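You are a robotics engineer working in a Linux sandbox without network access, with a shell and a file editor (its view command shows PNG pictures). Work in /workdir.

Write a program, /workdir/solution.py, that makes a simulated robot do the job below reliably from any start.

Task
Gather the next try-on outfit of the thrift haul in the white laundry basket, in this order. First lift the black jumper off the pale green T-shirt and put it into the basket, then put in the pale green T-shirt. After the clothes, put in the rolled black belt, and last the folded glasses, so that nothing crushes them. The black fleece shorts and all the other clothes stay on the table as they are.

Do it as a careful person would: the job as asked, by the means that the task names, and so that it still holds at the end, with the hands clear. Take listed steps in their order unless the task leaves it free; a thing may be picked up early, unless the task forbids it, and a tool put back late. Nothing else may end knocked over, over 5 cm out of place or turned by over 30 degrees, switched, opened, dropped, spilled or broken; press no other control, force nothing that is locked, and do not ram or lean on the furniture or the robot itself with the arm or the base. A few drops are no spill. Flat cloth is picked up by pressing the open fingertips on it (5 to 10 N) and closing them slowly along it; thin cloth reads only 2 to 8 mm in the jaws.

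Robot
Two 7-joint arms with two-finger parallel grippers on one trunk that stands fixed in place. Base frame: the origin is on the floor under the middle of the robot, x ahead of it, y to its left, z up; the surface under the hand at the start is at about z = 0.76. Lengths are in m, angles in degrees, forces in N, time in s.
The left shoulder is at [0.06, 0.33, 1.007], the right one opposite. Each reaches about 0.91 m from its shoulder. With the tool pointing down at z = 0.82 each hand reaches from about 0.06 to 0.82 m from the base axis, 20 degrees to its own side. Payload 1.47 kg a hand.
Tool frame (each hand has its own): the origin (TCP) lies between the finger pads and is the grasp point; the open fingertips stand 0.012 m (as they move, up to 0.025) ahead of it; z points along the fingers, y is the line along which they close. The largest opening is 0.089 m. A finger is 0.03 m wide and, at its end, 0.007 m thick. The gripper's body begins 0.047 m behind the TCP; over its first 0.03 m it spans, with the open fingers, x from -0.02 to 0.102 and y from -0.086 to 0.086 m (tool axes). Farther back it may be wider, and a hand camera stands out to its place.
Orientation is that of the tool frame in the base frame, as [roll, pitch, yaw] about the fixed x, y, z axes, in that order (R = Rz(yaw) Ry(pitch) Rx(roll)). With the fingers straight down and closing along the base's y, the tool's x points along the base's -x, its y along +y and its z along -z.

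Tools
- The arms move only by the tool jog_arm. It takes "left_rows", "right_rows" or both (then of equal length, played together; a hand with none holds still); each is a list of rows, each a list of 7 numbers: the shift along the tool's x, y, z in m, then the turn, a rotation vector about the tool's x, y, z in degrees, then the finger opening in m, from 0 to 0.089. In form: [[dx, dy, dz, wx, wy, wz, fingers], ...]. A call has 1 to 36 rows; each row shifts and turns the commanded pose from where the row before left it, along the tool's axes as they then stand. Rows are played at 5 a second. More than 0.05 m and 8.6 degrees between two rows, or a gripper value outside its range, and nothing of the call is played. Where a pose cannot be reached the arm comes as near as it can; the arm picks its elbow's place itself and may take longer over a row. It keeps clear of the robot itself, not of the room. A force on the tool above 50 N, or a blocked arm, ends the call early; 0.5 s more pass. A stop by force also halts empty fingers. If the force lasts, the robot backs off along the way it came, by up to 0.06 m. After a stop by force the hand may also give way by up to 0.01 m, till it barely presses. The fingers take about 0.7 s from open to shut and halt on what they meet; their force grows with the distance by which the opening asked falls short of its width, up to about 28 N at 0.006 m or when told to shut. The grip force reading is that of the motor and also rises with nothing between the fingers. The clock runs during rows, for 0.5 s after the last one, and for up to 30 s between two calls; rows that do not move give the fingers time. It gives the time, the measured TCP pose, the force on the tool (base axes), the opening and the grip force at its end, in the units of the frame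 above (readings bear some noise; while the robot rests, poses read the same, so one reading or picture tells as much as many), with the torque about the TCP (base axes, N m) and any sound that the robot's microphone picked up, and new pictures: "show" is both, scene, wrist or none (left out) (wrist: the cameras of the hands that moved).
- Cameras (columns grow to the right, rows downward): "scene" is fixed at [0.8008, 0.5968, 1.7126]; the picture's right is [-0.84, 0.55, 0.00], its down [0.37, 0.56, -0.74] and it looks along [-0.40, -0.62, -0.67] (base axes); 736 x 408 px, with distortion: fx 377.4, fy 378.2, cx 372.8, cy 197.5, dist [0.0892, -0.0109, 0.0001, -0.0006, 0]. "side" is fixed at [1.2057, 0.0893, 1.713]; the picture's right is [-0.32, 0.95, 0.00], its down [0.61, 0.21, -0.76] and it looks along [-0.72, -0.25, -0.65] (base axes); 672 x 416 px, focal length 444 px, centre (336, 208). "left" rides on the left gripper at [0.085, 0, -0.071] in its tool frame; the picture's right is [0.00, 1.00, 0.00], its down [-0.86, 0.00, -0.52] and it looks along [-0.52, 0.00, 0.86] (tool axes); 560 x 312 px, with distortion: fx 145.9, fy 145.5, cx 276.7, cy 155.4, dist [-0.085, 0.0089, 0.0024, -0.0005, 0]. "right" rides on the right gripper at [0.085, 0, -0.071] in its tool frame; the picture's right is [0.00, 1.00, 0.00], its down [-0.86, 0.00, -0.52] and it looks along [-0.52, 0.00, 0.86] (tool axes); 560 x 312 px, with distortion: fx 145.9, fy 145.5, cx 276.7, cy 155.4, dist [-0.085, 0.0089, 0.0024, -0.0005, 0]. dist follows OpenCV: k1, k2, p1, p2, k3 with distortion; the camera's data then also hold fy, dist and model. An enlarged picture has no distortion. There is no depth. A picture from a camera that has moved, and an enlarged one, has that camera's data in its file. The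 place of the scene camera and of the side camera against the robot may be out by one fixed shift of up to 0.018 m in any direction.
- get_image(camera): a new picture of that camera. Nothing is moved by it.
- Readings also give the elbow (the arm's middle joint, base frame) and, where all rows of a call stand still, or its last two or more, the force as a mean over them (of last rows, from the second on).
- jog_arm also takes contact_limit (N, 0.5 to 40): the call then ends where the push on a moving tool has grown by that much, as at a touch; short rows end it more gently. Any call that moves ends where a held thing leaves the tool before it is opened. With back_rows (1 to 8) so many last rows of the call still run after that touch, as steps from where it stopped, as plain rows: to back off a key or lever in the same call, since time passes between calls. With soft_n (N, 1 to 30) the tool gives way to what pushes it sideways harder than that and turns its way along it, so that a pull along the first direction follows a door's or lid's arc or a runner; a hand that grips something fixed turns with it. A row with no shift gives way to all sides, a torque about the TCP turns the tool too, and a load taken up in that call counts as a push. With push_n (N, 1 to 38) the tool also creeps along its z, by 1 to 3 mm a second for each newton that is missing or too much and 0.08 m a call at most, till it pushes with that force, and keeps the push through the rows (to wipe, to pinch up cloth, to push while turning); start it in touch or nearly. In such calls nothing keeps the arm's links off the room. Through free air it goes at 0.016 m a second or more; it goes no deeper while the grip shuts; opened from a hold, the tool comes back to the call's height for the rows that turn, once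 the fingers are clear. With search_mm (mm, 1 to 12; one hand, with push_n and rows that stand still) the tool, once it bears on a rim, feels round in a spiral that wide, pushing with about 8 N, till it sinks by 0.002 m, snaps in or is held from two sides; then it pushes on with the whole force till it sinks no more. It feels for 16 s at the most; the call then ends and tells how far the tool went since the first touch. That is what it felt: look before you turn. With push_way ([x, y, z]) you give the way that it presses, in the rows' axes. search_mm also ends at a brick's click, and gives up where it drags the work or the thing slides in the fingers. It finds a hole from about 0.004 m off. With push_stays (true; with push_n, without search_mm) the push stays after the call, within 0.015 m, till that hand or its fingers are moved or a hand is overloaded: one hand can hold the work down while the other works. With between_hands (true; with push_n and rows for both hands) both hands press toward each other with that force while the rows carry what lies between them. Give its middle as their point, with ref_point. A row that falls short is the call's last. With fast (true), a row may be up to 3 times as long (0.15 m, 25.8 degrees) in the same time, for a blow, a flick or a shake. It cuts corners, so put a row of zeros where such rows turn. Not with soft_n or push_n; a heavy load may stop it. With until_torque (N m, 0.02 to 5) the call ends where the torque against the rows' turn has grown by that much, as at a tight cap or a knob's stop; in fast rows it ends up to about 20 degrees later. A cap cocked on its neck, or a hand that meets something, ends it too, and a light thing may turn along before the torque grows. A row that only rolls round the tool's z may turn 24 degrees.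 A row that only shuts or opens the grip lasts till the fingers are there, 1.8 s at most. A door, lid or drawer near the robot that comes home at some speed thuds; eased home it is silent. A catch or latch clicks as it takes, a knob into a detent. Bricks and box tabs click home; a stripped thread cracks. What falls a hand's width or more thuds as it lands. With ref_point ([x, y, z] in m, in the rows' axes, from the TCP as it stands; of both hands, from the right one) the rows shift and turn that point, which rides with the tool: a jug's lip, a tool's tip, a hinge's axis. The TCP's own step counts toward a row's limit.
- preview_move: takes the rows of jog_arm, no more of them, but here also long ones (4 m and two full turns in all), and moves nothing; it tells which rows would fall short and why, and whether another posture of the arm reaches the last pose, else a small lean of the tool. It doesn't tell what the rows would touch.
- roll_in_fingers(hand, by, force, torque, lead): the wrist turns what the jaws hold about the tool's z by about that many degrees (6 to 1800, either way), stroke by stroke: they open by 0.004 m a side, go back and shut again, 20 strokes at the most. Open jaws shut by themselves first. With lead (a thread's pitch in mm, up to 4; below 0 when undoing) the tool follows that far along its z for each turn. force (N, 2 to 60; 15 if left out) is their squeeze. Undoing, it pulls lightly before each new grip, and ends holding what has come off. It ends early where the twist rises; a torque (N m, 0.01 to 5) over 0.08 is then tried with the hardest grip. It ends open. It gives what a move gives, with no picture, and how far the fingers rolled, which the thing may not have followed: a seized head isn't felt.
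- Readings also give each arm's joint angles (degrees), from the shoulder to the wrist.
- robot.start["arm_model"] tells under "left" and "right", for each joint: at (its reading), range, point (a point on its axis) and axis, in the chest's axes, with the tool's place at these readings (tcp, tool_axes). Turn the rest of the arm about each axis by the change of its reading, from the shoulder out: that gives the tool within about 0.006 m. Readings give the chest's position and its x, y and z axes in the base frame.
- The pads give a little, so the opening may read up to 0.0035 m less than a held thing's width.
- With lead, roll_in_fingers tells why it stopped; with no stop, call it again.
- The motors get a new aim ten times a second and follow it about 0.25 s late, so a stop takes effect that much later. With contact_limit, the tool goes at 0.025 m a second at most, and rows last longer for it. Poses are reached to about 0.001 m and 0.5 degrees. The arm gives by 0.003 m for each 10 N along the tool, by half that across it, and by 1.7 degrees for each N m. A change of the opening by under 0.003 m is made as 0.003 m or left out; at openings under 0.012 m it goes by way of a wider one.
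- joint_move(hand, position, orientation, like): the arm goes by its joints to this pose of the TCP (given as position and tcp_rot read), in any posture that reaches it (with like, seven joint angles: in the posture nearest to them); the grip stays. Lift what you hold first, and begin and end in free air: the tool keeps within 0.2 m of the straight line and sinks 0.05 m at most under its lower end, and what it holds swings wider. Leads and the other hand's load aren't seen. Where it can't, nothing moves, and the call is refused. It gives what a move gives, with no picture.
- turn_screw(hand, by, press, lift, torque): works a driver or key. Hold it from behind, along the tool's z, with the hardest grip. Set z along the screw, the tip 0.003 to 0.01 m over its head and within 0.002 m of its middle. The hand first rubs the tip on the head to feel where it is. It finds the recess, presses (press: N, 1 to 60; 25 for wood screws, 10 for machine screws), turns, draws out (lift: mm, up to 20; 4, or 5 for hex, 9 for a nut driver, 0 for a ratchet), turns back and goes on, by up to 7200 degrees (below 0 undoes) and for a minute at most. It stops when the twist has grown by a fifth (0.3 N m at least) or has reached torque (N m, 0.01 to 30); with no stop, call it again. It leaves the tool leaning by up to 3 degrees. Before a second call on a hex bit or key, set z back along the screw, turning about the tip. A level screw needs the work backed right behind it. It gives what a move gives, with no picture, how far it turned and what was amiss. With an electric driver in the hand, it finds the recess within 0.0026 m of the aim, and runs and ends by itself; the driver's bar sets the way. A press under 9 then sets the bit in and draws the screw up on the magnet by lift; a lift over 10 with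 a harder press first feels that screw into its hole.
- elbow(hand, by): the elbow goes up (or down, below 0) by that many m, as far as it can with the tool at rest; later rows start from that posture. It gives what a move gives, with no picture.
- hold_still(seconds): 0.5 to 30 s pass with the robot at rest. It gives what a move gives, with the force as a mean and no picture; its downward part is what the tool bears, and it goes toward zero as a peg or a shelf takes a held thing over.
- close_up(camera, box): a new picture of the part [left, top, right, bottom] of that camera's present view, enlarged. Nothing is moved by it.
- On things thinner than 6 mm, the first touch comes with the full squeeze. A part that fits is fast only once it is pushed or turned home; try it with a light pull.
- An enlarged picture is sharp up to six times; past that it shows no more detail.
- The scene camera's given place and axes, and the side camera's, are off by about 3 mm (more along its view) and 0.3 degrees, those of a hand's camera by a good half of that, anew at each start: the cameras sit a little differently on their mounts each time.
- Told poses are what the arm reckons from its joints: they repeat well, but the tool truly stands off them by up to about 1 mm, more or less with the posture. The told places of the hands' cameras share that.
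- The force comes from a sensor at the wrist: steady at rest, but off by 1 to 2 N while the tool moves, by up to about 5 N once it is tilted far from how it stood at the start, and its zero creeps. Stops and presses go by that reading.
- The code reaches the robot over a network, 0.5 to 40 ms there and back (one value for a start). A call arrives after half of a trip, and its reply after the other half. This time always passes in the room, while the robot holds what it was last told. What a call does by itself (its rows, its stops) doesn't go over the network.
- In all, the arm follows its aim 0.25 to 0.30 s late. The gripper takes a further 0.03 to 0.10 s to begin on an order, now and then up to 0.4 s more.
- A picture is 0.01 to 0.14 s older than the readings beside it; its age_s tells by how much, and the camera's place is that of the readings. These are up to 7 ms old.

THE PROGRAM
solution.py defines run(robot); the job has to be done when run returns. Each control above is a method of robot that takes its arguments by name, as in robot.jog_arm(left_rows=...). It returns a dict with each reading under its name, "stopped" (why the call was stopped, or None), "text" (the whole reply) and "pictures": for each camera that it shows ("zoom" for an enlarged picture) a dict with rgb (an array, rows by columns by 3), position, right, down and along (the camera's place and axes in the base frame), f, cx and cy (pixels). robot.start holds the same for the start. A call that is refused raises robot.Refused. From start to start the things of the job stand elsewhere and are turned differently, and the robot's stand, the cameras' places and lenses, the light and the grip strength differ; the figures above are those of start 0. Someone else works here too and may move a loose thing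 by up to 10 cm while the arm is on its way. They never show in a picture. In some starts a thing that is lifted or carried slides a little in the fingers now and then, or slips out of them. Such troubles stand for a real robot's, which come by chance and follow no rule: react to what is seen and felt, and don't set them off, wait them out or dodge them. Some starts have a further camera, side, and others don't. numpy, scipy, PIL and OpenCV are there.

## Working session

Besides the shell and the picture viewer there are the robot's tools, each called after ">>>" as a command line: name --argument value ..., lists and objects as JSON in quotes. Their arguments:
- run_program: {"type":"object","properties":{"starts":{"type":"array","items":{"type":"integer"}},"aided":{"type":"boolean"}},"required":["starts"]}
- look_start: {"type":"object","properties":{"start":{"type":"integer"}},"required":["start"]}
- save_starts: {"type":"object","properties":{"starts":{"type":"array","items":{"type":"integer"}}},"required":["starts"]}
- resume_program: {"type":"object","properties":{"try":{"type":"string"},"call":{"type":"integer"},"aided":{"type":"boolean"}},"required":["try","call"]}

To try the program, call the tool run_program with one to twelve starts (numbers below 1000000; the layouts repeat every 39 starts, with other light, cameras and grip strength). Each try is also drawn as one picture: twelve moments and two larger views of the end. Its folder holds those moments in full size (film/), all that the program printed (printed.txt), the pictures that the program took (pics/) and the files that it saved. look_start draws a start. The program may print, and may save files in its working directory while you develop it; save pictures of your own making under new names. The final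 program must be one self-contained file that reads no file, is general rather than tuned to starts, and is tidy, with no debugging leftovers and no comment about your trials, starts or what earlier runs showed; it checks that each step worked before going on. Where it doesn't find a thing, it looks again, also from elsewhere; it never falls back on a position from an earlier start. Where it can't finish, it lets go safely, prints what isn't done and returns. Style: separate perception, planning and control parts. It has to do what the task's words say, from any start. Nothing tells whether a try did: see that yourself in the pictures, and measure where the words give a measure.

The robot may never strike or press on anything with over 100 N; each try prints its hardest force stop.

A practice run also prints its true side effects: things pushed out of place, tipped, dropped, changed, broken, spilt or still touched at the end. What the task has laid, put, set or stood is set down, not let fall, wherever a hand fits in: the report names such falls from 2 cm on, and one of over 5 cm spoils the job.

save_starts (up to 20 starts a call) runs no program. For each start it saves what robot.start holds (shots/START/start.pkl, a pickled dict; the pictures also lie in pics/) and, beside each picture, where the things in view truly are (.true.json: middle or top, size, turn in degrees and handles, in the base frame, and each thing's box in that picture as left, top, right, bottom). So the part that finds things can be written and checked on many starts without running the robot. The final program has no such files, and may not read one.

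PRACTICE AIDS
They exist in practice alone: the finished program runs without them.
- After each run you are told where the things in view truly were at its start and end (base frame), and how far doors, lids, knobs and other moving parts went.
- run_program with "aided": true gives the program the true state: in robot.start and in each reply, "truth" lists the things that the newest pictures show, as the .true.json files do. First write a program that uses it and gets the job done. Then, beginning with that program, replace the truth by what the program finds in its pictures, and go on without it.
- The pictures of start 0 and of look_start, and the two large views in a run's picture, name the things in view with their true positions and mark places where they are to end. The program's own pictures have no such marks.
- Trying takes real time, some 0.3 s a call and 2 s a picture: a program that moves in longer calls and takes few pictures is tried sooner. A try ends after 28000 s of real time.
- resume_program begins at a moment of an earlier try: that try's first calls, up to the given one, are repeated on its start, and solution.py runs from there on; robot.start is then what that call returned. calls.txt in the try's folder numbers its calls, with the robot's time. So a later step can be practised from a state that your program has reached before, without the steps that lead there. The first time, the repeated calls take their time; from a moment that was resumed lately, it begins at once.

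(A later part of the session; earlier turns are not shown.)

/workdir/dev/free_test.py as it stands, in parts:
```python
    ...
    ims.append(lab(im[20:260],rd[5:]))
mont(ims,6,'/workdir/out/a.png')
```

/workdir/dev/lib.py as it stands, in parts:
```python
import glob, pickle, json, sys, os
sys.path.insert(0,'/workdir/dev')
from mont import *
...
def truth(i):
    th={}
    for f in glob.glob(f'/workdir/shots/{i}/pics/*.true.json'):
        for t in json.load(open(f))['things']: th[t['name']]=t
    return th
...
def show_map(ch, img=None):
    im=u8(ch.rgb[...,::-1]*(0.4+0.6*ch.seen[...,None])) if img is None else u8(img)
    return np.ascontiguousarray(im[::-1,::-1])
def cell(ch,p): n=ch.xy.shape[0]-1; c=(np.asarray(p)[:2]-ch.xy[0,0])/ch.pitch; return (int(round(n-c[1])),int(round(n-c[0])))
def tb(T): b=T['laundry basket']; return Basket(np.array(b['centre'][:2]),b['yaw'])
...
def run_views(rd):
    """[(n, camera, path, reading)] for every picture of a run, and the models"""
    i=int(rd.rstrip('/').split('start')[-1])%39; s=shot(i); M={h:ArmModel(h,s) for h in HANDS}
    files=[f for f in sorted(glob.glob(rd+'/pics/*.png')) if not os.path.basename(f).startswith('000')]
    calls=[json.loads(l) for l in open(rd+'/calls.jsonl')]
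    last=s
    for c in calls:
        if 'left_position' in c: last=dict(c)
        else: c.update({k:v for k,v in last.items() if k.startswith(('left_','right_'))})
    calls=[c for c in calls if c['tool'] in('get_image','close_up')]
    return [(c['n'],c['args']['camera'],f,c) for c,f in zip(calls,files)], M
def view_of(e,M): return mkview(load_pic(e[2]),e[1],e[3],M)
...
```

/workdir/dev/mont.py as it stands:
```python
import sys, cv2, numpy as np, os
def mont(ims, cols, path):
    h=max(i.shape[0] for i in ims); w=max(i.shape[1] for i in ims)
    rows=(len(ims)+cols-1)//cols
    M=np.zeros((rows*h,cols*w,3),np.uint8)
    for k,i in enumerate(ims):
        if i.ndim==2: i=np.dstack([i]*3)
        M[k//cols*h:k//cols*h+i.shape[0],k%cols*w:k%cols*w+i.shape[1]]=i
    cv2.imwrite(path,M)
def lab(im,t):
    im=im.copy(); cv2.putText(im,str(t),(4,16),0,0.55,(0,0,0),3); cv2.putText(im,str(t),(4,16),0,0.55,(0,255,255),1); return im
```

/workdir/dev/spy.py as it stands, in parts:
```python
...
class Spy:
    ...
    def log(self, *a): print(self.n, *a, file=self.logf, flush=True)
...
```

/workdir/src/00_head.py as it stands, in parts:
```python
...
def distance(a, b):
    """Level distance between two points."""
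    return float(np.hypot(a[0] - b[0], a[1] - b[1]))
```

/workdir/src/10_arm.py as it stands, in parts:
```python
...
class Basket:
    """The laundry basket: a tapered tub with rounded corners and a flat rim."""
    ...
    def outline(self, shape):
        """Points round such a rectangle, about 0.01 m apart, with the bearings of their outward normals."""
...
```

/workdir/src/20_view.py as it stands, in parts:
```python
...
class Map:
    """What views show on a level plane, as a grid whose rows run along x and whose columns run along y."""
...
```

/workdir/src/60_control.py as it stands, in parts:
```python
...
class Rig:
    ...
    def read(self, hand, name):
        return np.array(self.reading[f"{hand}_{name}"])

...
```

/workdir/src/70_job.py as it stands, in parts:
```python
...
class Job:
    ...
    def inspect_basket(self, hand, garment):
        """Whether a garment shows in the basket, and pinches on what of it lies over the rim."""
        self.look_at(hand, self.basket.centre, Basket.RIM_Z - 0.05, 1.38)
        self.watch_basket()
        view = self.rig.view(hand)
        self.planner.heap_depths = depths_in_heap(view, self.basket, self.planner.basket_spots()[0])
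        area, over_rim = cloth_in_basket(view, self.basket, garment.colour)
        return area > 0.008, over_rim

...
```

>>> run_program --starts '[0,6,7,11,13,17,30,34]' --aided true

```text
start 0: the program ran to its end; ended at 379 s after 244 calls; force stops 0; side effects: none; picture: runs/018_start0/film.png
truly, at the start (base frame, m): black jumper middle [0.657, 0.122, 0.787], its own corners (two of the hem, then the upper outer ends) [[0.67, 0.183, 0.787], [0.651, 0.198, 0.788], [0.475, 0.215, 0.775], [0.867, 0.196, 0.767]], the middle of its top edge [0.676, 0.229, 0.789], 37% lying open; laundry basket middle [0.44, -0.367, 0.895], turned 105.0 degrees; pale green T-shirt middle [0.609, 0.18, 0.769], its own corners (two of the hem, then the upper outer ends) [[0.762, 0.118, 0.762], [0.766, 0.123, 0.763], [0.708, 0.113, 0.764], [0.705, 0.111, 0.766]], the middle of its top edge [0.725, 0.322, 0.781], 33% lying open; rolled belt middle [0.33, 0.101, 0.779], turned 90.0 degrees; folded glasses middle [0.373, 0.366, 0.781], turned 166.0 degrees
truly, at the end (base frame, m): black jumper middle [0.43, -0.319, 0.794], its own corners (two of the hem, then the upper outer ends) [[0.504, -0.287, 0.78], [0.485, -0.28, 0.79], [0.4, -0.169, 0.768], [0.543, -0.341, 0.781]], the middle of its top edge [0.535, -0.255, 0.768], 25% lying open; laundry basket middle [0.44, -0.367, 0.895], turned 105.0 degrees; pale green T-shirt middle [0.464, -0.309, 0.85], its own corners (two of the hem, then the upper outer ends) [[0.426, -0.302, 0.845], [0.501, -0.362, 0.842], [0.491, -0.439, 0.848], [0.378, -0.332, 0.843]], the middle of its top edge [0.49, -0.361, 0.866], 24% lying open; rolled belt middle [0.455, -0.486, 0.783], turned 156.0 degrees; folded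 glasses middle [0.421, -0.325, 0.901], turned -177.0 degrees
All four things are in the basket.

start 6: the program ran to its end; ended at 286 s after 183 calls; force stops 0; side effects: none; picture: runs/018_start6/film.png
truly, at the start (base frame, m): black jumper middle [0.607, 0.072, 0.787], its own corners (two of the hem, then the upper outer ends) [[0.62, 0.133, 0.787], [0.601, 0.148, 0.788], [0.425, 0.165, 0.775], [0.817, 0.145, 0.767]], the middle of its top edge [0.626, 0.179, 0.789], 37% lying open; laundry basket middle [0.394, -0.392, 0.895], turned -99.0 degrees; pale green T-shirt middle [0.559, 0.13, 0.769], its own corners (two of the hem, then the upper outer ends) [[0.712, 0.068, 0.762], [0.716, 0.072, 0.763], [0.658, 0.063, 0.764], [0.655, 0.06, 0.766]], the middle of its top edge [0.675, 0.272, 0.781], 33% lying open; rolled belt middle [0.283, 0.036, 0.779], turned 142.0 degrees; folded glasses middle [0.396, 0.345, 0.781], turned 96.0 degrees
truly, at the end (base frame, m): black jumper middle [0.386, -0.404, 0.804], its own corners (two of the hem, then the upper outer ends) [[0.416, -0.354, 0.803], [0.407, -0.357, 0.809], [0.311, -0.328, 0.766], [0.421, -0.326, 0.77]], the middle of its top edge [0.416, -0.33, 0.792], 19% lying open; laundry basket middle [0.394, -0.392, 0.895], turned -99.0 degrees; pale green T-shirt middle [0.392, -0.306, 0.831], its own corners (two of the hem, then the upper outer ends) [[0.303, -0.308, 0.781], [0.408, -0.322, 0.827], [0.416, -0.376, 0.863], [0.381, -0.413, 0.876]], the middle of its top edge [0.538, -0.335, 0.901], 24% lying open; rolled belt middle [0.391, -0.542, 0.785], turned 46.0 degrees; folded glasses middle [0.364, -0.299, 0.869], turned 70.0 degrees
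All four things are in the basket.

start 7: the program ran to its end; ended at 312 s after 191 calls; force stops 0; side effects: none; picture: runs/018_start7/film.png
truly, at the start (base frame, m): black jumper middle [0.607, 0.122, 0.787], its own corners (two of the hem, then the upper outer ends) [[0.62, 0.183, 0.787], [0.601, 0.198, 0.788], [0.425, 0.215, 0.775], [0.817, 0.195, 0.767]], the middle of its top edge [0.626, 0.229, 0.789], 37% lying open; laundry basket middle [0.448, -0.303, 0.895], turned 176.0 degrees; pale green T-shirt middle [0.559, 0.18, 0.769], its own corners (two of the hem, then the upper outer ends) [[0.712, 0.118, 0.762], [0.716, 0.122, 0.763], [0.658, 0.113, 0.764], [0.655, 0.11, 0.766]], the middle of its top edge [0.675, 0.322, 0.781], 33% lying open; rolled belt middle [0.286, 0.115, 0.779], turned 11.0 degrees; folded glasses middle [0.342, 0.384, 0.781], turned -65.0 degrees
truly, at the end (base frame, m): black jumper middle [0.408, -0.308, 0.8], its own corners (two of the hem, then the upper outer ends) [[0.502, -0.279, 0.785], [0.477, -0.257, 0.773], [0.369, -0.162, 0.768], [0.513, -0.346, 0.775]], the middle of its top edge [0.525, -0.25, 0.767], 23% lying open; laundry basket middle [0.448, -0.303, 0.895], turned 176.0 degrees; pale green T-shirt middle [0.477, -0.269, 0.843], its own corners (two of the hem, then the upper outer ends) [[0.437, -0.283, 0.84], [0.51, -0.354, 0.827], [0.558, -0.334, 0.809], [0.417, -0.283, 0.885]], the middle of its top edge [0.525, -0.288, 0.842], 21% lying open; rolled belt middle [0.613, -0.274, 0.783], turned 45.0 degrees; folded glasses middle [0.261, -0.334, 0.781], turned -67.0 degrees
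All four things are in the basket.

start 11: the program ran to its end; ended at 306 s after 193 calls; force stops 0; side effects: none; picture: runs/018_start11/film.png
truly, at the start (base frame, m): black jumper middle [0.657, 0.222, 0.787], its own corners (two of the hem, then the upper outer ends) [[0.67, 0.283, 0.787], [0.651, 0.298, 0.788], [0.475, 0.315, 0.775], [0.867, 0.296, 0.767]], the middle of its top edge [0.676, 0.329, 0.789], 37% lying open; laundry basket middle [0.471, -0.316, 0.895], turned -6.0 degrees; pale green T-shirt middle [0.609, 0.28, 0.769], its own corners (two of the hem, then the upper outer ends) [[0.762, 0.218, 0.762], [0.766, 0.223, 0.763], [0.708, 0.213, 0.764], [0.705, 0.211, 0.766]], the middle of its top edge [0.725, 0.422, 0.781], 33% lying open; rolled belt middle [0.306, 0.207, 0.779], turned -33.0 degrees; folded glasses middle [0.324, 0.429, 0.781], turned -87.0 degrees
truly, at the end (base frame, m): black jumper middle [0.429, -0.335, 0.799], its own corners (two of the hem, then the upper outer ends) [[0.571, -0.337, 0.766], [0.451, -0.318, 0.805], [0.403, -0.18, 0.785], [0.568, -0.4, 0.77]], the middle of its top edge [0.462, -0.325, 0.805], 21% lying open; laundry basket middle [0.471, -0.316, 0.895], turned -6.0 degrees; pale green T-shirt middle [0.452, -0.265, 0.838], its own corners (two of the hem, then the upper outer ends) [[0.467, -0.285, 0.842], [0.484, -0.303, 0.851], [0.391, -0.345, 0.849], [0.371, -0.339, 0.838]], the middle of its top edge [0.511, -0.399, 0.872], 22% lying open; rolled belt middle [0.6, -0.324, 0.787], turned -132.0 degrees; folded glasses middle [0.3, -0.335, 0.821], turned 173.0 degrees
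All four things are in the basket.

start 13: the program ran to its end; ended at 239 s after 152 calls; force stops 0; side effects: none; picture: runs/018_start13/film.png
truly, at the start (base frame, m): black jumper middle [0.607, 0.222, 0.787], its own corners (two of the hem, then the upper outer ends) [[0.62, 0.283, 0.787], [0.601, 0.298, 0.788], [0.425, 0.315, 0.775], [0.817, 0.295, 0.767]], the middle of its top edge [0.626, 0.329, 0.789], 37% lying open; laundry basket middle [0.369, -0.242, 0.895], turned -86.0 degrees; pale green T-shirt middle [0.559, 0.28, 0.769], its own corners (two of the hem, then the upper outer ends) [[0.712, 0.218, 0.762], [0.716, 0.222, 0.763], [0.658, 0.213, 0.764], [0.655, 0.21, 0.766]], the middle of its top edge [0.675, 0.422, 0.781], 33% lying open; rolled belt middle [0.243, 0.142, 0.779], turned 96.0 degrees; folded glasses middle [0.343, 0.454, 0.781], turned -12.0 degrees
truly, at the end (base frame, m): black jumper middle [0.367, -0.246, 0.799], its own corners (two of the hem, then the upper outer ends) [[0.419, -0.215, 0.802], [0.405, -0.206, 0.802], [0.357, -0.114, 0.769], [0.466, -0.251, 0.766]], the middle of its top edge [0.432, -0.216, 0.774], 23% lying open; laundry basket middle [0.369, -0.242, 0.895], turned -86.0 degrees; pale green T-shirt middle [0.42, -0.205, 0.834], its own corners (two of the hem, then the upper outer ends) [[0.326, -0.162, 0.835], [0.421, -0.157, 0.765], [0.477, -0.361, 0.777], [0.357, -0.245, 0.854]], the middle of its top edge [0.409, -0.334, 0.848], 30% lying open; rolled belt middle [0.264, -0.328, 0.823], turned 97.0 degrees; folded glasses middle [0.36, -0.139, 0.863], turned -88.0 degrees
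All four things are in the basket.

start 17: the program ran to its end; ended at 302 s after 191 calls; force stops 0; side effects: none; picture: runs/018_start17/film.png
truly, at the start (base frame, m): black jumper middle [0.607, 0.172, 0.787], its own corners (two of the hem, then the upper outer ends) [[0.62, 0.233, 0.787], [0.601, 0.248, 0.788], [0.425, 0.265, 0.775], [0.817, 0.245, 0.767]], the middle of its top edge [0.626, 0.279, 0.789], 37% lying open; laundry basket middle [0.438, -0.268, 0.895], turned -173.0 degrees; pale green T-shirt middle [0.559, 0.23, 0.769], its own corners (two of the hem, then the upper outer ends) [[0.712, 0.168, 0.762], [0.716, 0.172, 0.763], [0.658, 0.163, 0.764], [0.655, 0.16, 0.766]], the middle of its top edge [0.675, 0.372, 0.781], 33% lying open; rolled belt middle [0.293, 0.15, 0.779], turned 86.0 degrees; folded glasses middle [0.253, 0.354, 0.781], turned -116.0 degrees
truly, at the end (base frame, m): black jumper middle [0.425, -0.299, 0.799], its own corners (two of the hem, then the upper outer ends) [[0.496, -0.378, 0.767], [0.35, -0.325, 0.771], [0.38, -0.15, 0.783], [0.547, -0.335, 0.798]], the middle of its top edge [0.457, -0.249, 0.781], 20% lying open; laundry basket middle [0.438, -0.268, 0.895], turned -173.0 degrees; pale green T-shirt middle [0.463, -0.231, 0.852], its own corners (two of the hem, then the upper outer ends) [[0.483, -0.279, 0.852], [0.473, -0.266, 0.876], [0.412, -0.267, 0.872], [0.388, -0.29, 0.887]], the middle of its top edge [0.549, -0.378, 0.845], 22% lying open; rolled belt middle [0.301, -0.28, 0.817], turned 75.0 degrees; folded glasses middle [0.577, -0.161, 0.781], turned 162.0 degrees
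All four things are in the basket.

start 30: the program ran to its end; ended at 305 s after 190 calls; force stops 0; side effects: none; picture: runs/018_start30/film.png
truly, at the start (base frame, m): black jumper middle [0.607, 0.172, 0.787], its own corners (two of the hem, then the upper outer ends) [[0.62, 0.233, 0.787], [0.601, 0.248, 0.788], [0.425, 0.265, 0.775], [0.817, 0.245, 0.767]], the middle of its top edge [0.626, 0.279, 0.789], 37% lying open; laundry basket middle [0.401, -0.346, 0.895], turned 85.0 degrees; pale green T-shirt middle [0.559, 0.23, 0.769], its own corners (two of the hem, then the upper outer ends) [[0.712, 0.168, 0.762], [0.716, 0.172, 0.763], [0.658, 0.163, 0.764], [0.655, 0.16, 0.766]], the middle of its top edge [0.675, 0.372, 0.781], 33% lying open; rolled belt middle [0.259, 0.202, 0.779], turned 72.0 degrees; folded glasses middle [0.302, 0.423, 0.781], turned -27.0 degrees
truly, at the end (base frame, m): black jumper middle [0.391, -0.334, 0.8], its own corners (two of the hem, then the upper outer ends) [[0.452, -0.323, 0.818], [0.428, -0.311, 0.816], [0.376, -0.185, 0.766], [0.473, -0.372, 0.774]], the middle of its top edge [0.454, -0.302, 0.807], 22% lying open; laundry basket middle [0.401, -0.346, 0.895], turned 85.0 degrees; pale green T-shirt middle [0.471, -0.312, 0.838], its own corners (two of the hem, then the upper outer ends) [[0.428, -0.336, 0.85], [0.482, -0.269, 0.766], [0.403, -0.405, 0.846], [0.408, -0.323, 0.865]], the middle of its top edge [0.486, -0.36, 0.884], 22% lying open; rolled belt middle [0.408, -0.488, 0.806], turned 63.0 degrees; folded glasses middle [0.402, -0.18, 0.817], turned -108.0 degrees
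All four things are in the basket.

start 34: the program ran to its end; ended at 312 s after 207 calls; force stops 0; side effects: none; picture: runs/018_start34/film.png
truly, at the start (base frame, m): black jumper middle [0.607, 0.222, 0.787], its own corners (two of the hem, then the upper outer ends) [[0.62, 0.283, 0.787], [0.601, 0.298, 0.788], [0.425, 0.315, 0.775], [0.817, 0.296, 0.767]], the middle of its top edge [0.626, 0.329, 0.789], 37% lying open; laundry basket middle [0.508, -0.266, 0.895], turned -179.0 degrees; pale green T-shirt middle [0.559, 0.28, 0.769], its own corners (two of the hem, then the upper outer ends) [[0.712, 0.218, 0.762], [0.716, 0.223, 0.763], [0.658, 0.213, 0.764], [0.655, 0.211, 0.766]], the middle of its top edge [0.675, 0.422, 0.781], 33% lying open; rolled belt middle [0.311, 0.197, 0.779], turned 97.0 degrees; folded glasses middle [0.31, 0.448, 0.781], turned 130.0 degrees
truly, at the end (base frame, m): black jumper middle [0.488, -0.28, 0.807], its own corners (two of the hem, then the upper outer ends) [[0.527, -0.251, 0.814], [0.51, -0.241, 0.817], [0.456, -0.138, 0.79], [0.555, -0.255, 0.778]], the middle of its top edge [0.537, -0.233, 0.791], 20% lying open; laundry basket middle [0.508, -0.266, 0.895], turned -179.0 degrees; pale green T-shirt middle [0.537, -0.238, 0.838], its own corners (two of the hem, then the upper outer ends) [[0.509, -0.231, 0.853], [0.547, -0.19, 0.766], [0.528, -0.414, 0.86], [0.445, -0.289, 0.877]], the middle of its top edge [0.517, -0.27, 0.882], 26% lying open; rolled belt middle [0.647, -0.213, 0.783], turned 137.0 degrees; folded glasses middle [0.346, -0.308, 0.805], turned 65.0 degrees
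All four things are in the basket.
```

```bash
cd /workdir && for d in runs/018_*; do echo "== $d"; grep -E "TIPPED|tip trouble" $d/log.txt | cut -c1-120; sed -n '/EXPERIMENT OVER/,/gather_item/p' $d/log.txt | grep -E "find_belts|small_thing|!!|grip |set_down|draw" | cut -c1-190; done; python dev/gaps.py runs/018_* | grep -v "^runs" | head
```

```text
== runs/018_start0
136 find_belts [S([0.335, 0.091] 90 s0.66)] T([0.331, 0.11, 0.779] 93.0 tilt 1)
136 small_thing Plan(left relay ([0.335, 0.088, 0.781] l0 r-49)->([0.46, 0.16, 0.789] l0 r74) c4.2) 
140 find_belts [S([0.333, 0.09] 92 s0.77)] T([0.331, 0.11, 0.779] 93.0 tilt 1)
142 find_belts [S([0.334, 0.088] 82 s0.59)] T([0.331, 0.11, 0.779] 93.0 tilt 1)
148 grip  l [0.334, 0.09, 0.781] w0.0857 F0.5 t221
157 set_down Plan(left relay ([0.334, 0.085, 0.781] l0 r-46)->([0.46, 0.16, 0.789] l0 r74) c4.2) T([0.447, 0.145, 0.779] -129.0 tilt 1)
162 find_belts [S([0.461, 0.157] 228 s0.68)] T([0.447, 0.145, 0.779] -129.0 tilt 1)
162 small_thing Plan(right basket ([0.463, 0.159, 0.781] l0 r3)->([0.474, -0.494, 0.788] l0 r3) c0.1) 
168 find_belts [S([0.459, 0.16] 230 s0.77)] T([0.447, 0.145, 0.779] -129.0 tilt 1)
170 find_belts [S([0.461, 0.163] 234 s0.63)] T([0.447, 0.145, 0.779] -129.0 tilt 1)
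176 grip  r [0.46, 0.162, 0.781] w0.0857 F0.3 t266
191 set_down Plan(right basket ([0.463, 0.166, 0.781] l0 r1)->([0.474, -0.494, 0.788] l0 r3) c0.1) T([0.455, -0.485, 0.783] 156.0 tilt 1)
== runs/018_start11
134 find_belts [S([0.308, 0.193] 314 s0.63)] T([0.319, 0.183, 0.779] -44.0 tilt 1)
134 small_thing Plan(right basket ([0.306, 0.195, 0.781] l0 r-69)->([0.607, -0.312, 0.788] l0 r-45) c0.2) 
140 find_belts [S([0.305, 0.196] 312 s0.82)] T([0.319, 0.183, 0.779] -44.0 tilt 1)
142 find_belts [S([0.303, 0.197] 304 s0.76)] T([0.319, 0.183, 0.779] -44.0 tilt 1)
148 grip  r [0.304, 0.196, 0.782] w0.0865 F0.2 t224
163 set_down Plan(right basket ([0.301, 0.199, 0.781] l0 r-66)->([0.607, -0.312, 0.788] l0 r-45) c0.2) T([0.6, -0.324, 0.787] -132.0 tilt 5)
== runs/018_start13
78 find_belts [S([0.247, 0.126] 96 s0.72)] T([0.243, 0.142, 0.779] 96.0 tilt 1)
78 small_thing Plan(left drag ([0.251, 0.129, 0.823] l0 r135)->([0.366, 0.208, 0.823] l0 r135) c7.6) 
82 find_belts [S([0.246, 0.126] 96 s0.77)] T([0.243, 0.142, 0.779] 96.0 tilt 1)
84 find_belts [S([0.246, 0.128] 96 s0.72)] T([0.243, 0.142, 0.779] 96.0 tilt 1)
87 draw  l [0.365, 0.208, 0.822] w0.0201 F5.0 t137
95 find_belts [S([0.359, 0.203] 118 s0.72)] T([0.351, 0.217, 0.779] 119.0 tilt 1)
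95 small_thing Plan(left basket ([0.361, 0.2, 0.781] l0 r141)->([0.316, -0.322, 0.788] l0 r90) c0.6) 
99 find_belts [S([0.36, 0.202] 118 s0.80)] T([0.351, 0.217, 0.779] 119.0 tilt 1)
101 find_belts [S([0.36, 0.203] 118 s0.79)] T([0.351, 0.217, 0.779] 119.0 tilt 1)
107 grip  l [0.36, 0.204, 0.782] w0.0856 F0.1 t165
123 set_down Plan(left basket ([0.361, 0.2, 0.781] l0 r141)->([0.316, -0.322, 0.788] l0 r90) c0.6) T([0.264, -0.328, 0.823] 97.0 tilt 90)
== runs/018_start17
132 find_belts [S([0.286, 0.134] 88 s0.73)] T([0.285, 0.154, 0.779] 90.0 tilt 1)
132 small_thing Plan(right basket ([0.286, 0.131, 0.781] l0 r-24)->([0.335, -0.307, 0.788] l0 r-45) c0.2) 
137 find_belts [S([0.284, 0.138] 88 s0.77)] T([0.285, 0.154, 0.779] 90.0 tilt 1)
139 find_belts [S([0.283, 0.139] 88 s0.75)] T([0.285, 0.154, 0.779] 90.0 tilt 1)
145 grip  r [0.283, 0.142, 0.782] w0.0857 F0.3 t222
160 set_down Plan(right basket ([0.283, 0.136, 0.781] l0 r-24)->([0.335, -0.307, 0.788] l0 r-45) c0.2) T([0.301, -0.28, 0.817] 75.0 tilt 90)
== runs/018_start30
132 find_belts [S([0.254, 0.187] 78 s0.58)] T([0.255, 0.207, 0.779] 78.0 tilt 1)
132 small_thing Plan(right basket ([0.254, 0.184, 0.781] l0 r-9)->([0.406, -0.495, 0.788] l0 r-90) c0.0) 
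137 find_belts [S([0.251, 0.192] 78 s0.77)] T([0.255, 0.207, 0.779] 78.0 tilt 1)
139 find_belts [S([0.251, 0.194] 78 s0.77)] T([0.255, 0.207, 0.779] 78.0 tilt 1)
145 grip  r [0.252, 0.195, 0.781] w0.0856 F0.2 t225
160 set_down Plan(right basket ([0.251, 0.191, 0.781] l0 r-8)->([0.406, -0.495, 0.788] l0 r-90) c0.0) T([0.409, -0.487, 0.806] 64.0 tilt 25)
== runs/018_start34
134 find_belts [S([0.305, 0.185] 104 s0.67)] T([0.301, 0.205, 0.779] 105.0 tilt 1)
134 small_thing Plan(right basket ([0.306, 0.183, 0.781] l0 r-40)->([0.639, -0.228, 0.788] l0 r-135) c0.1) 
140 find_belts [S([0.305, 0.189] 104 s0.74)] T([0.301, 0.205, 0.779] 105.0 tilt 1)
142 find_belts [S([0.305, 0.19] 104 s0.72)] T([0.301, 0.205, 0.779] 105.0 tilt 1)
148 grip  r [0.305, 0.191, 0.781] w0.0856 F-0.1 t216
164 set_down Plan(right basket ([0.305, 0.187, 0.781] l0 r-39)->([0.639, -0.228, 0.788] l0 r-135) c0.1) T([0.647, -0.213, 0.783] 137.0 tilt 1)
== runs/018_start6
74 tip trouble the rolled belt is not under the hand
125 find_belts [S([0.296, 0.104] 138 s0.61)] T([0.28, 0.112, 0.779] 139.0 tilt 1)
125 small_thing Plan(right basket ([0.298, 0.102, 0.781] l0 r-77)->([0.385, -0.542, 0.788] l0 r-90) c0.9) 
130 find_belts [S([0.293, 0.102] 138 s0.78)] T([0.28, 0.112, 0.779] 139.0 tilt 1)
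132 find_belts [S([0.292, 0.103] 140 s0.79)] T([0.28, 0.112, 0.779] 139.0 tilt 1)
138 grip  r [0.291, 0.104, 0.782] w0.0858 F0.2 t205
153 set_down Plan(right basket ([0.294, 0.101, 0.781] l0 r-77)->([0.385, -0.542, 0.788] l0 r-90) c0.9) T([0.39, -0.542, 0.785] 46.0 tilt 3)
== runs/018_start7
133 find_belts [S([0.293, 0.121] 16 s0.59)] T([0.308, 0.125, 0.779] 18.0 tilt 1)
133 small_thing Plan(right basket ([0.29, 0.12, 0.781] l0 r47)->([0.582, -0.296, 0.788] l0 r-45) c0.2) 
138 find_belts [S([0.294, 0.119] 18 s0.70)] T([0.308, 0.125, 0.779] 18.0 tilt 1)
140 find_belts [S([0.294, 0.119] 16 s0.70)] T([0.308, 0.125, 0.779] 18.0 tilt 1)
146 grip  r [0.295, 0.12, 0.782] w0.0856 F0.1 t229
161 set_down Plan(right basket ([0.291, 0.119, 0.781] l0 r45)->([0.582, -0.296, 0.788] l0 r-45) c0.2) T([0.613, -0.274, 0.783] 45.0 tilt 1)
```

```bash
cd /workdir && cat > dev/settle.py <<'E'
"""settle.py RUNDIRS: for each release in the basket: height of the thing at touch-down, and where it ended"""
import sys,re; sys.path.insert(0,'/workdir/dev')
from lib import *
for rd in sys.argv[1:]:
    if not os.path.exists(rd+'/calls.jsonl'): continue
    calls={}; T={}
    for l in open(rd+'/calls.jsonl'):
        d=json.loads(l)
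        for t in d.get('truth',[]): T[t['name']]=t
        d['T']=dict(T); calls[d['n']]=d
    L=open(rd+'/log.txt').read().split('\n'); out=[]
    for i,l in enumerate(L):
        m=re.match(r'(\d+) set_down Plan\((\w+) basket',l)
        if not m: continue
        f=next(x for x in L[i::-1] if re.match(r'\d+ feel True',x)); n=int(f.split()[0]); w=float(re.search(r' w([\d.]+)',f).group(1))
        name='rolled belt' if w>.074 else 'folded glasses'
        if name not in calls[n+1]['T']: continue
        a=calls[n+1]['T'][name]; b=T[name]
        out.append('%s z%.0f t%.0f -> z%.0f t%.0f d%.0f'%(name[7],1000*(a['centre'][2]-.76),a['tilt'],1000*(b['centre'][2]-.76),b['tilt'],1000*distance(a['centre'],b['centre'])))
    print(rd[5:].replace('start',''),' | '.join(out))
E
python dev/settle.py runs/01[678]_*
```

```text
016_11 b z51 t1 -> z31 t10 d24 | g z84 t22 -> z60 t35 d41
016_12 b z64 t10 -> z42 t21 d61 | g z104 t13 -> z40 t155 d127
016_14 b z37 t15 -> z23 t1 d4 | g z105 t20 -> z116 t22 d9
016_15 b z57 t7 -> z35 t19 d61 | g z45 t18 -> z25 t0 d28
016_18 
016_19 b z23 t1 -> z23 t1 d0
016_20 b z89 t3 -> z31 t9 d51 | g z85 t20 -> z60 t35 d62
016_21 b z103 t5 -> z63 t90 d84 | g z105 t17 -> z119 t32 d9
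016_23 b z61 t1 -> z46 t26 d17 | g z64 t20 -> z31 t5 d53
016_32 b z74 t4 -> z59 t46 d31 | g z39 t108 -> z35 t111 d7
016_4 b z23 t1 -> z23 t1 d0 | g z112 t18 -> z126 t35 d11
016_6 b z78 t1 -> z57 t90 d57 | g z95 t5 -> z54 t27 d90
017_10 b z74 t1 -> z23 t1 d58 | g z65 t19 -> z21 t109 d46
017_15 b z60 t3 -> z47 t26 d33 | g z48 t13 -> z21 t109 d16
017_18 b z40 t3 -> z37 t16 d1 | g z112 t19 -> z126 t16 d8
017_19 b z36 t11 -> z30 t15 d3 | g z112 t20 -> z132 t18 d14
017_20 b z59 t10 -> z50 t31 d10 | g z74 t18 -> z58 t31 d52
017_24 b z44 t1 -> z38 t16 d6 | g z104 t19 -> z57 t153 d85
017_29 b z50 t3 -> z38 t17 d21 | g z31 t19 -> z25 t0 d10
017_30 b z61 t5 -> z50 t31 d16 | g z109 t19 -> z55 t122 d116
017_32 b z89 t3 -> z63 t90 d67 | g z79 t19 -> z53 t26 d46
017_33 
017_34 b z54 t7 -> z38 t17 d17 | g z83 t16 -> z63 t38 d25
017_36 b z23 t1 -> z23 t1 d0 | g z121 t17 -> z24 t118 d112
018_0 b z23 t1 -> z23 t1 d2 | g z117 t10 -> z141 t22 d17
018_11 b z28 t5 -> z27 t5 d8 | g z92 t24 -> z61 t36 d39
018_13 b z90 t3 -> z63 t90 d75 | g z104 t19 -> z103 t27 d31
018_17 b z82 t1 -> z57 t90 d48 | g z56 t20 -> z21 t109 d58
018_30 b z52 t2 -> z46 t26 d10 | g z98 t19 -> z57 t30 d104
018_34 b z43 t1 -> z23 t1 d23 | g z57 t16 -> z45 t18 d25
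018_6 b z41 t13 -> z25 t3 d20 | g z103 t7 -> z109 t9 d11
018_7 b z42 t1 -> z23 t1 d18 | g z58 t9 -> z21 t109 d48
```

```bash
cd /workdir && cat > dev/heaps.py <<'E'
"""heaps.py RUNDIRS: top view of the basket after the T-shirt, with put places and final places"""
import sys,re; sys.path.insert(0,'/workdir/dev')
from lib import *
ims=[]
for rd in sys.argv[1:]:
    E,M=run_views(rd); B=tb(truth(int(rd.split('start')[-1])%39)); byn={e[0]:e for e in E}
    L=open(rd+'/log.txt').read().split('\n')
    n=[int(l.split()[0]) for l in L if 'cloth_in_basket' in l][-1]
    v=view_of(byn[n],M); ch=Map([v],B.centre,.31,Basket.FLOOR_Z+.04,.002); im=show_map(ch)
    for p in B.outline(Basket.FLOOR)[0]: cv2.circle(im,cell(ch,p),1,(255,255,0),-1)
    T={}
    for l in open(rd+'/calls.jsonl'):
        for t in json.loads(l).get('truth',[]): T[t['name']]=t
    k=0
    for l in L:
        m=re.match(r'\d+ set_down Plan\((\w+) basket .*->\(\[([-\d.]+), ([-\d.]+)',l)
        if m:
            p=np.array([float(m.group(2)),float(m.group(3))]); t=T[['rolled belt','folded glasses'][min(k,1)]]; c=[(0,0,255),(255,0,0)][min(k,1)]; k+=1
            cv2.circle(im,cell(ch,p),6,c,2); cv2.line(im,cell(ch,p),cell(ch,t['centre']),c,2); cv2.putText(im,m.group(1)[0],cell(ch,p+.02),0,.6,c,2)
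    ims.append(lab(im,rd.split('/')[-1].replace('start','')))
mont(ims,5,'/workdir/out/a.png')
E
python dev/heaps.py runs/017_start{10,15,18,19,20,24,29,30,32,34,36} runs/018_start{0,6,7,11,13,17} runs/016_start{12,14,21}
```

```text
(no output)
```

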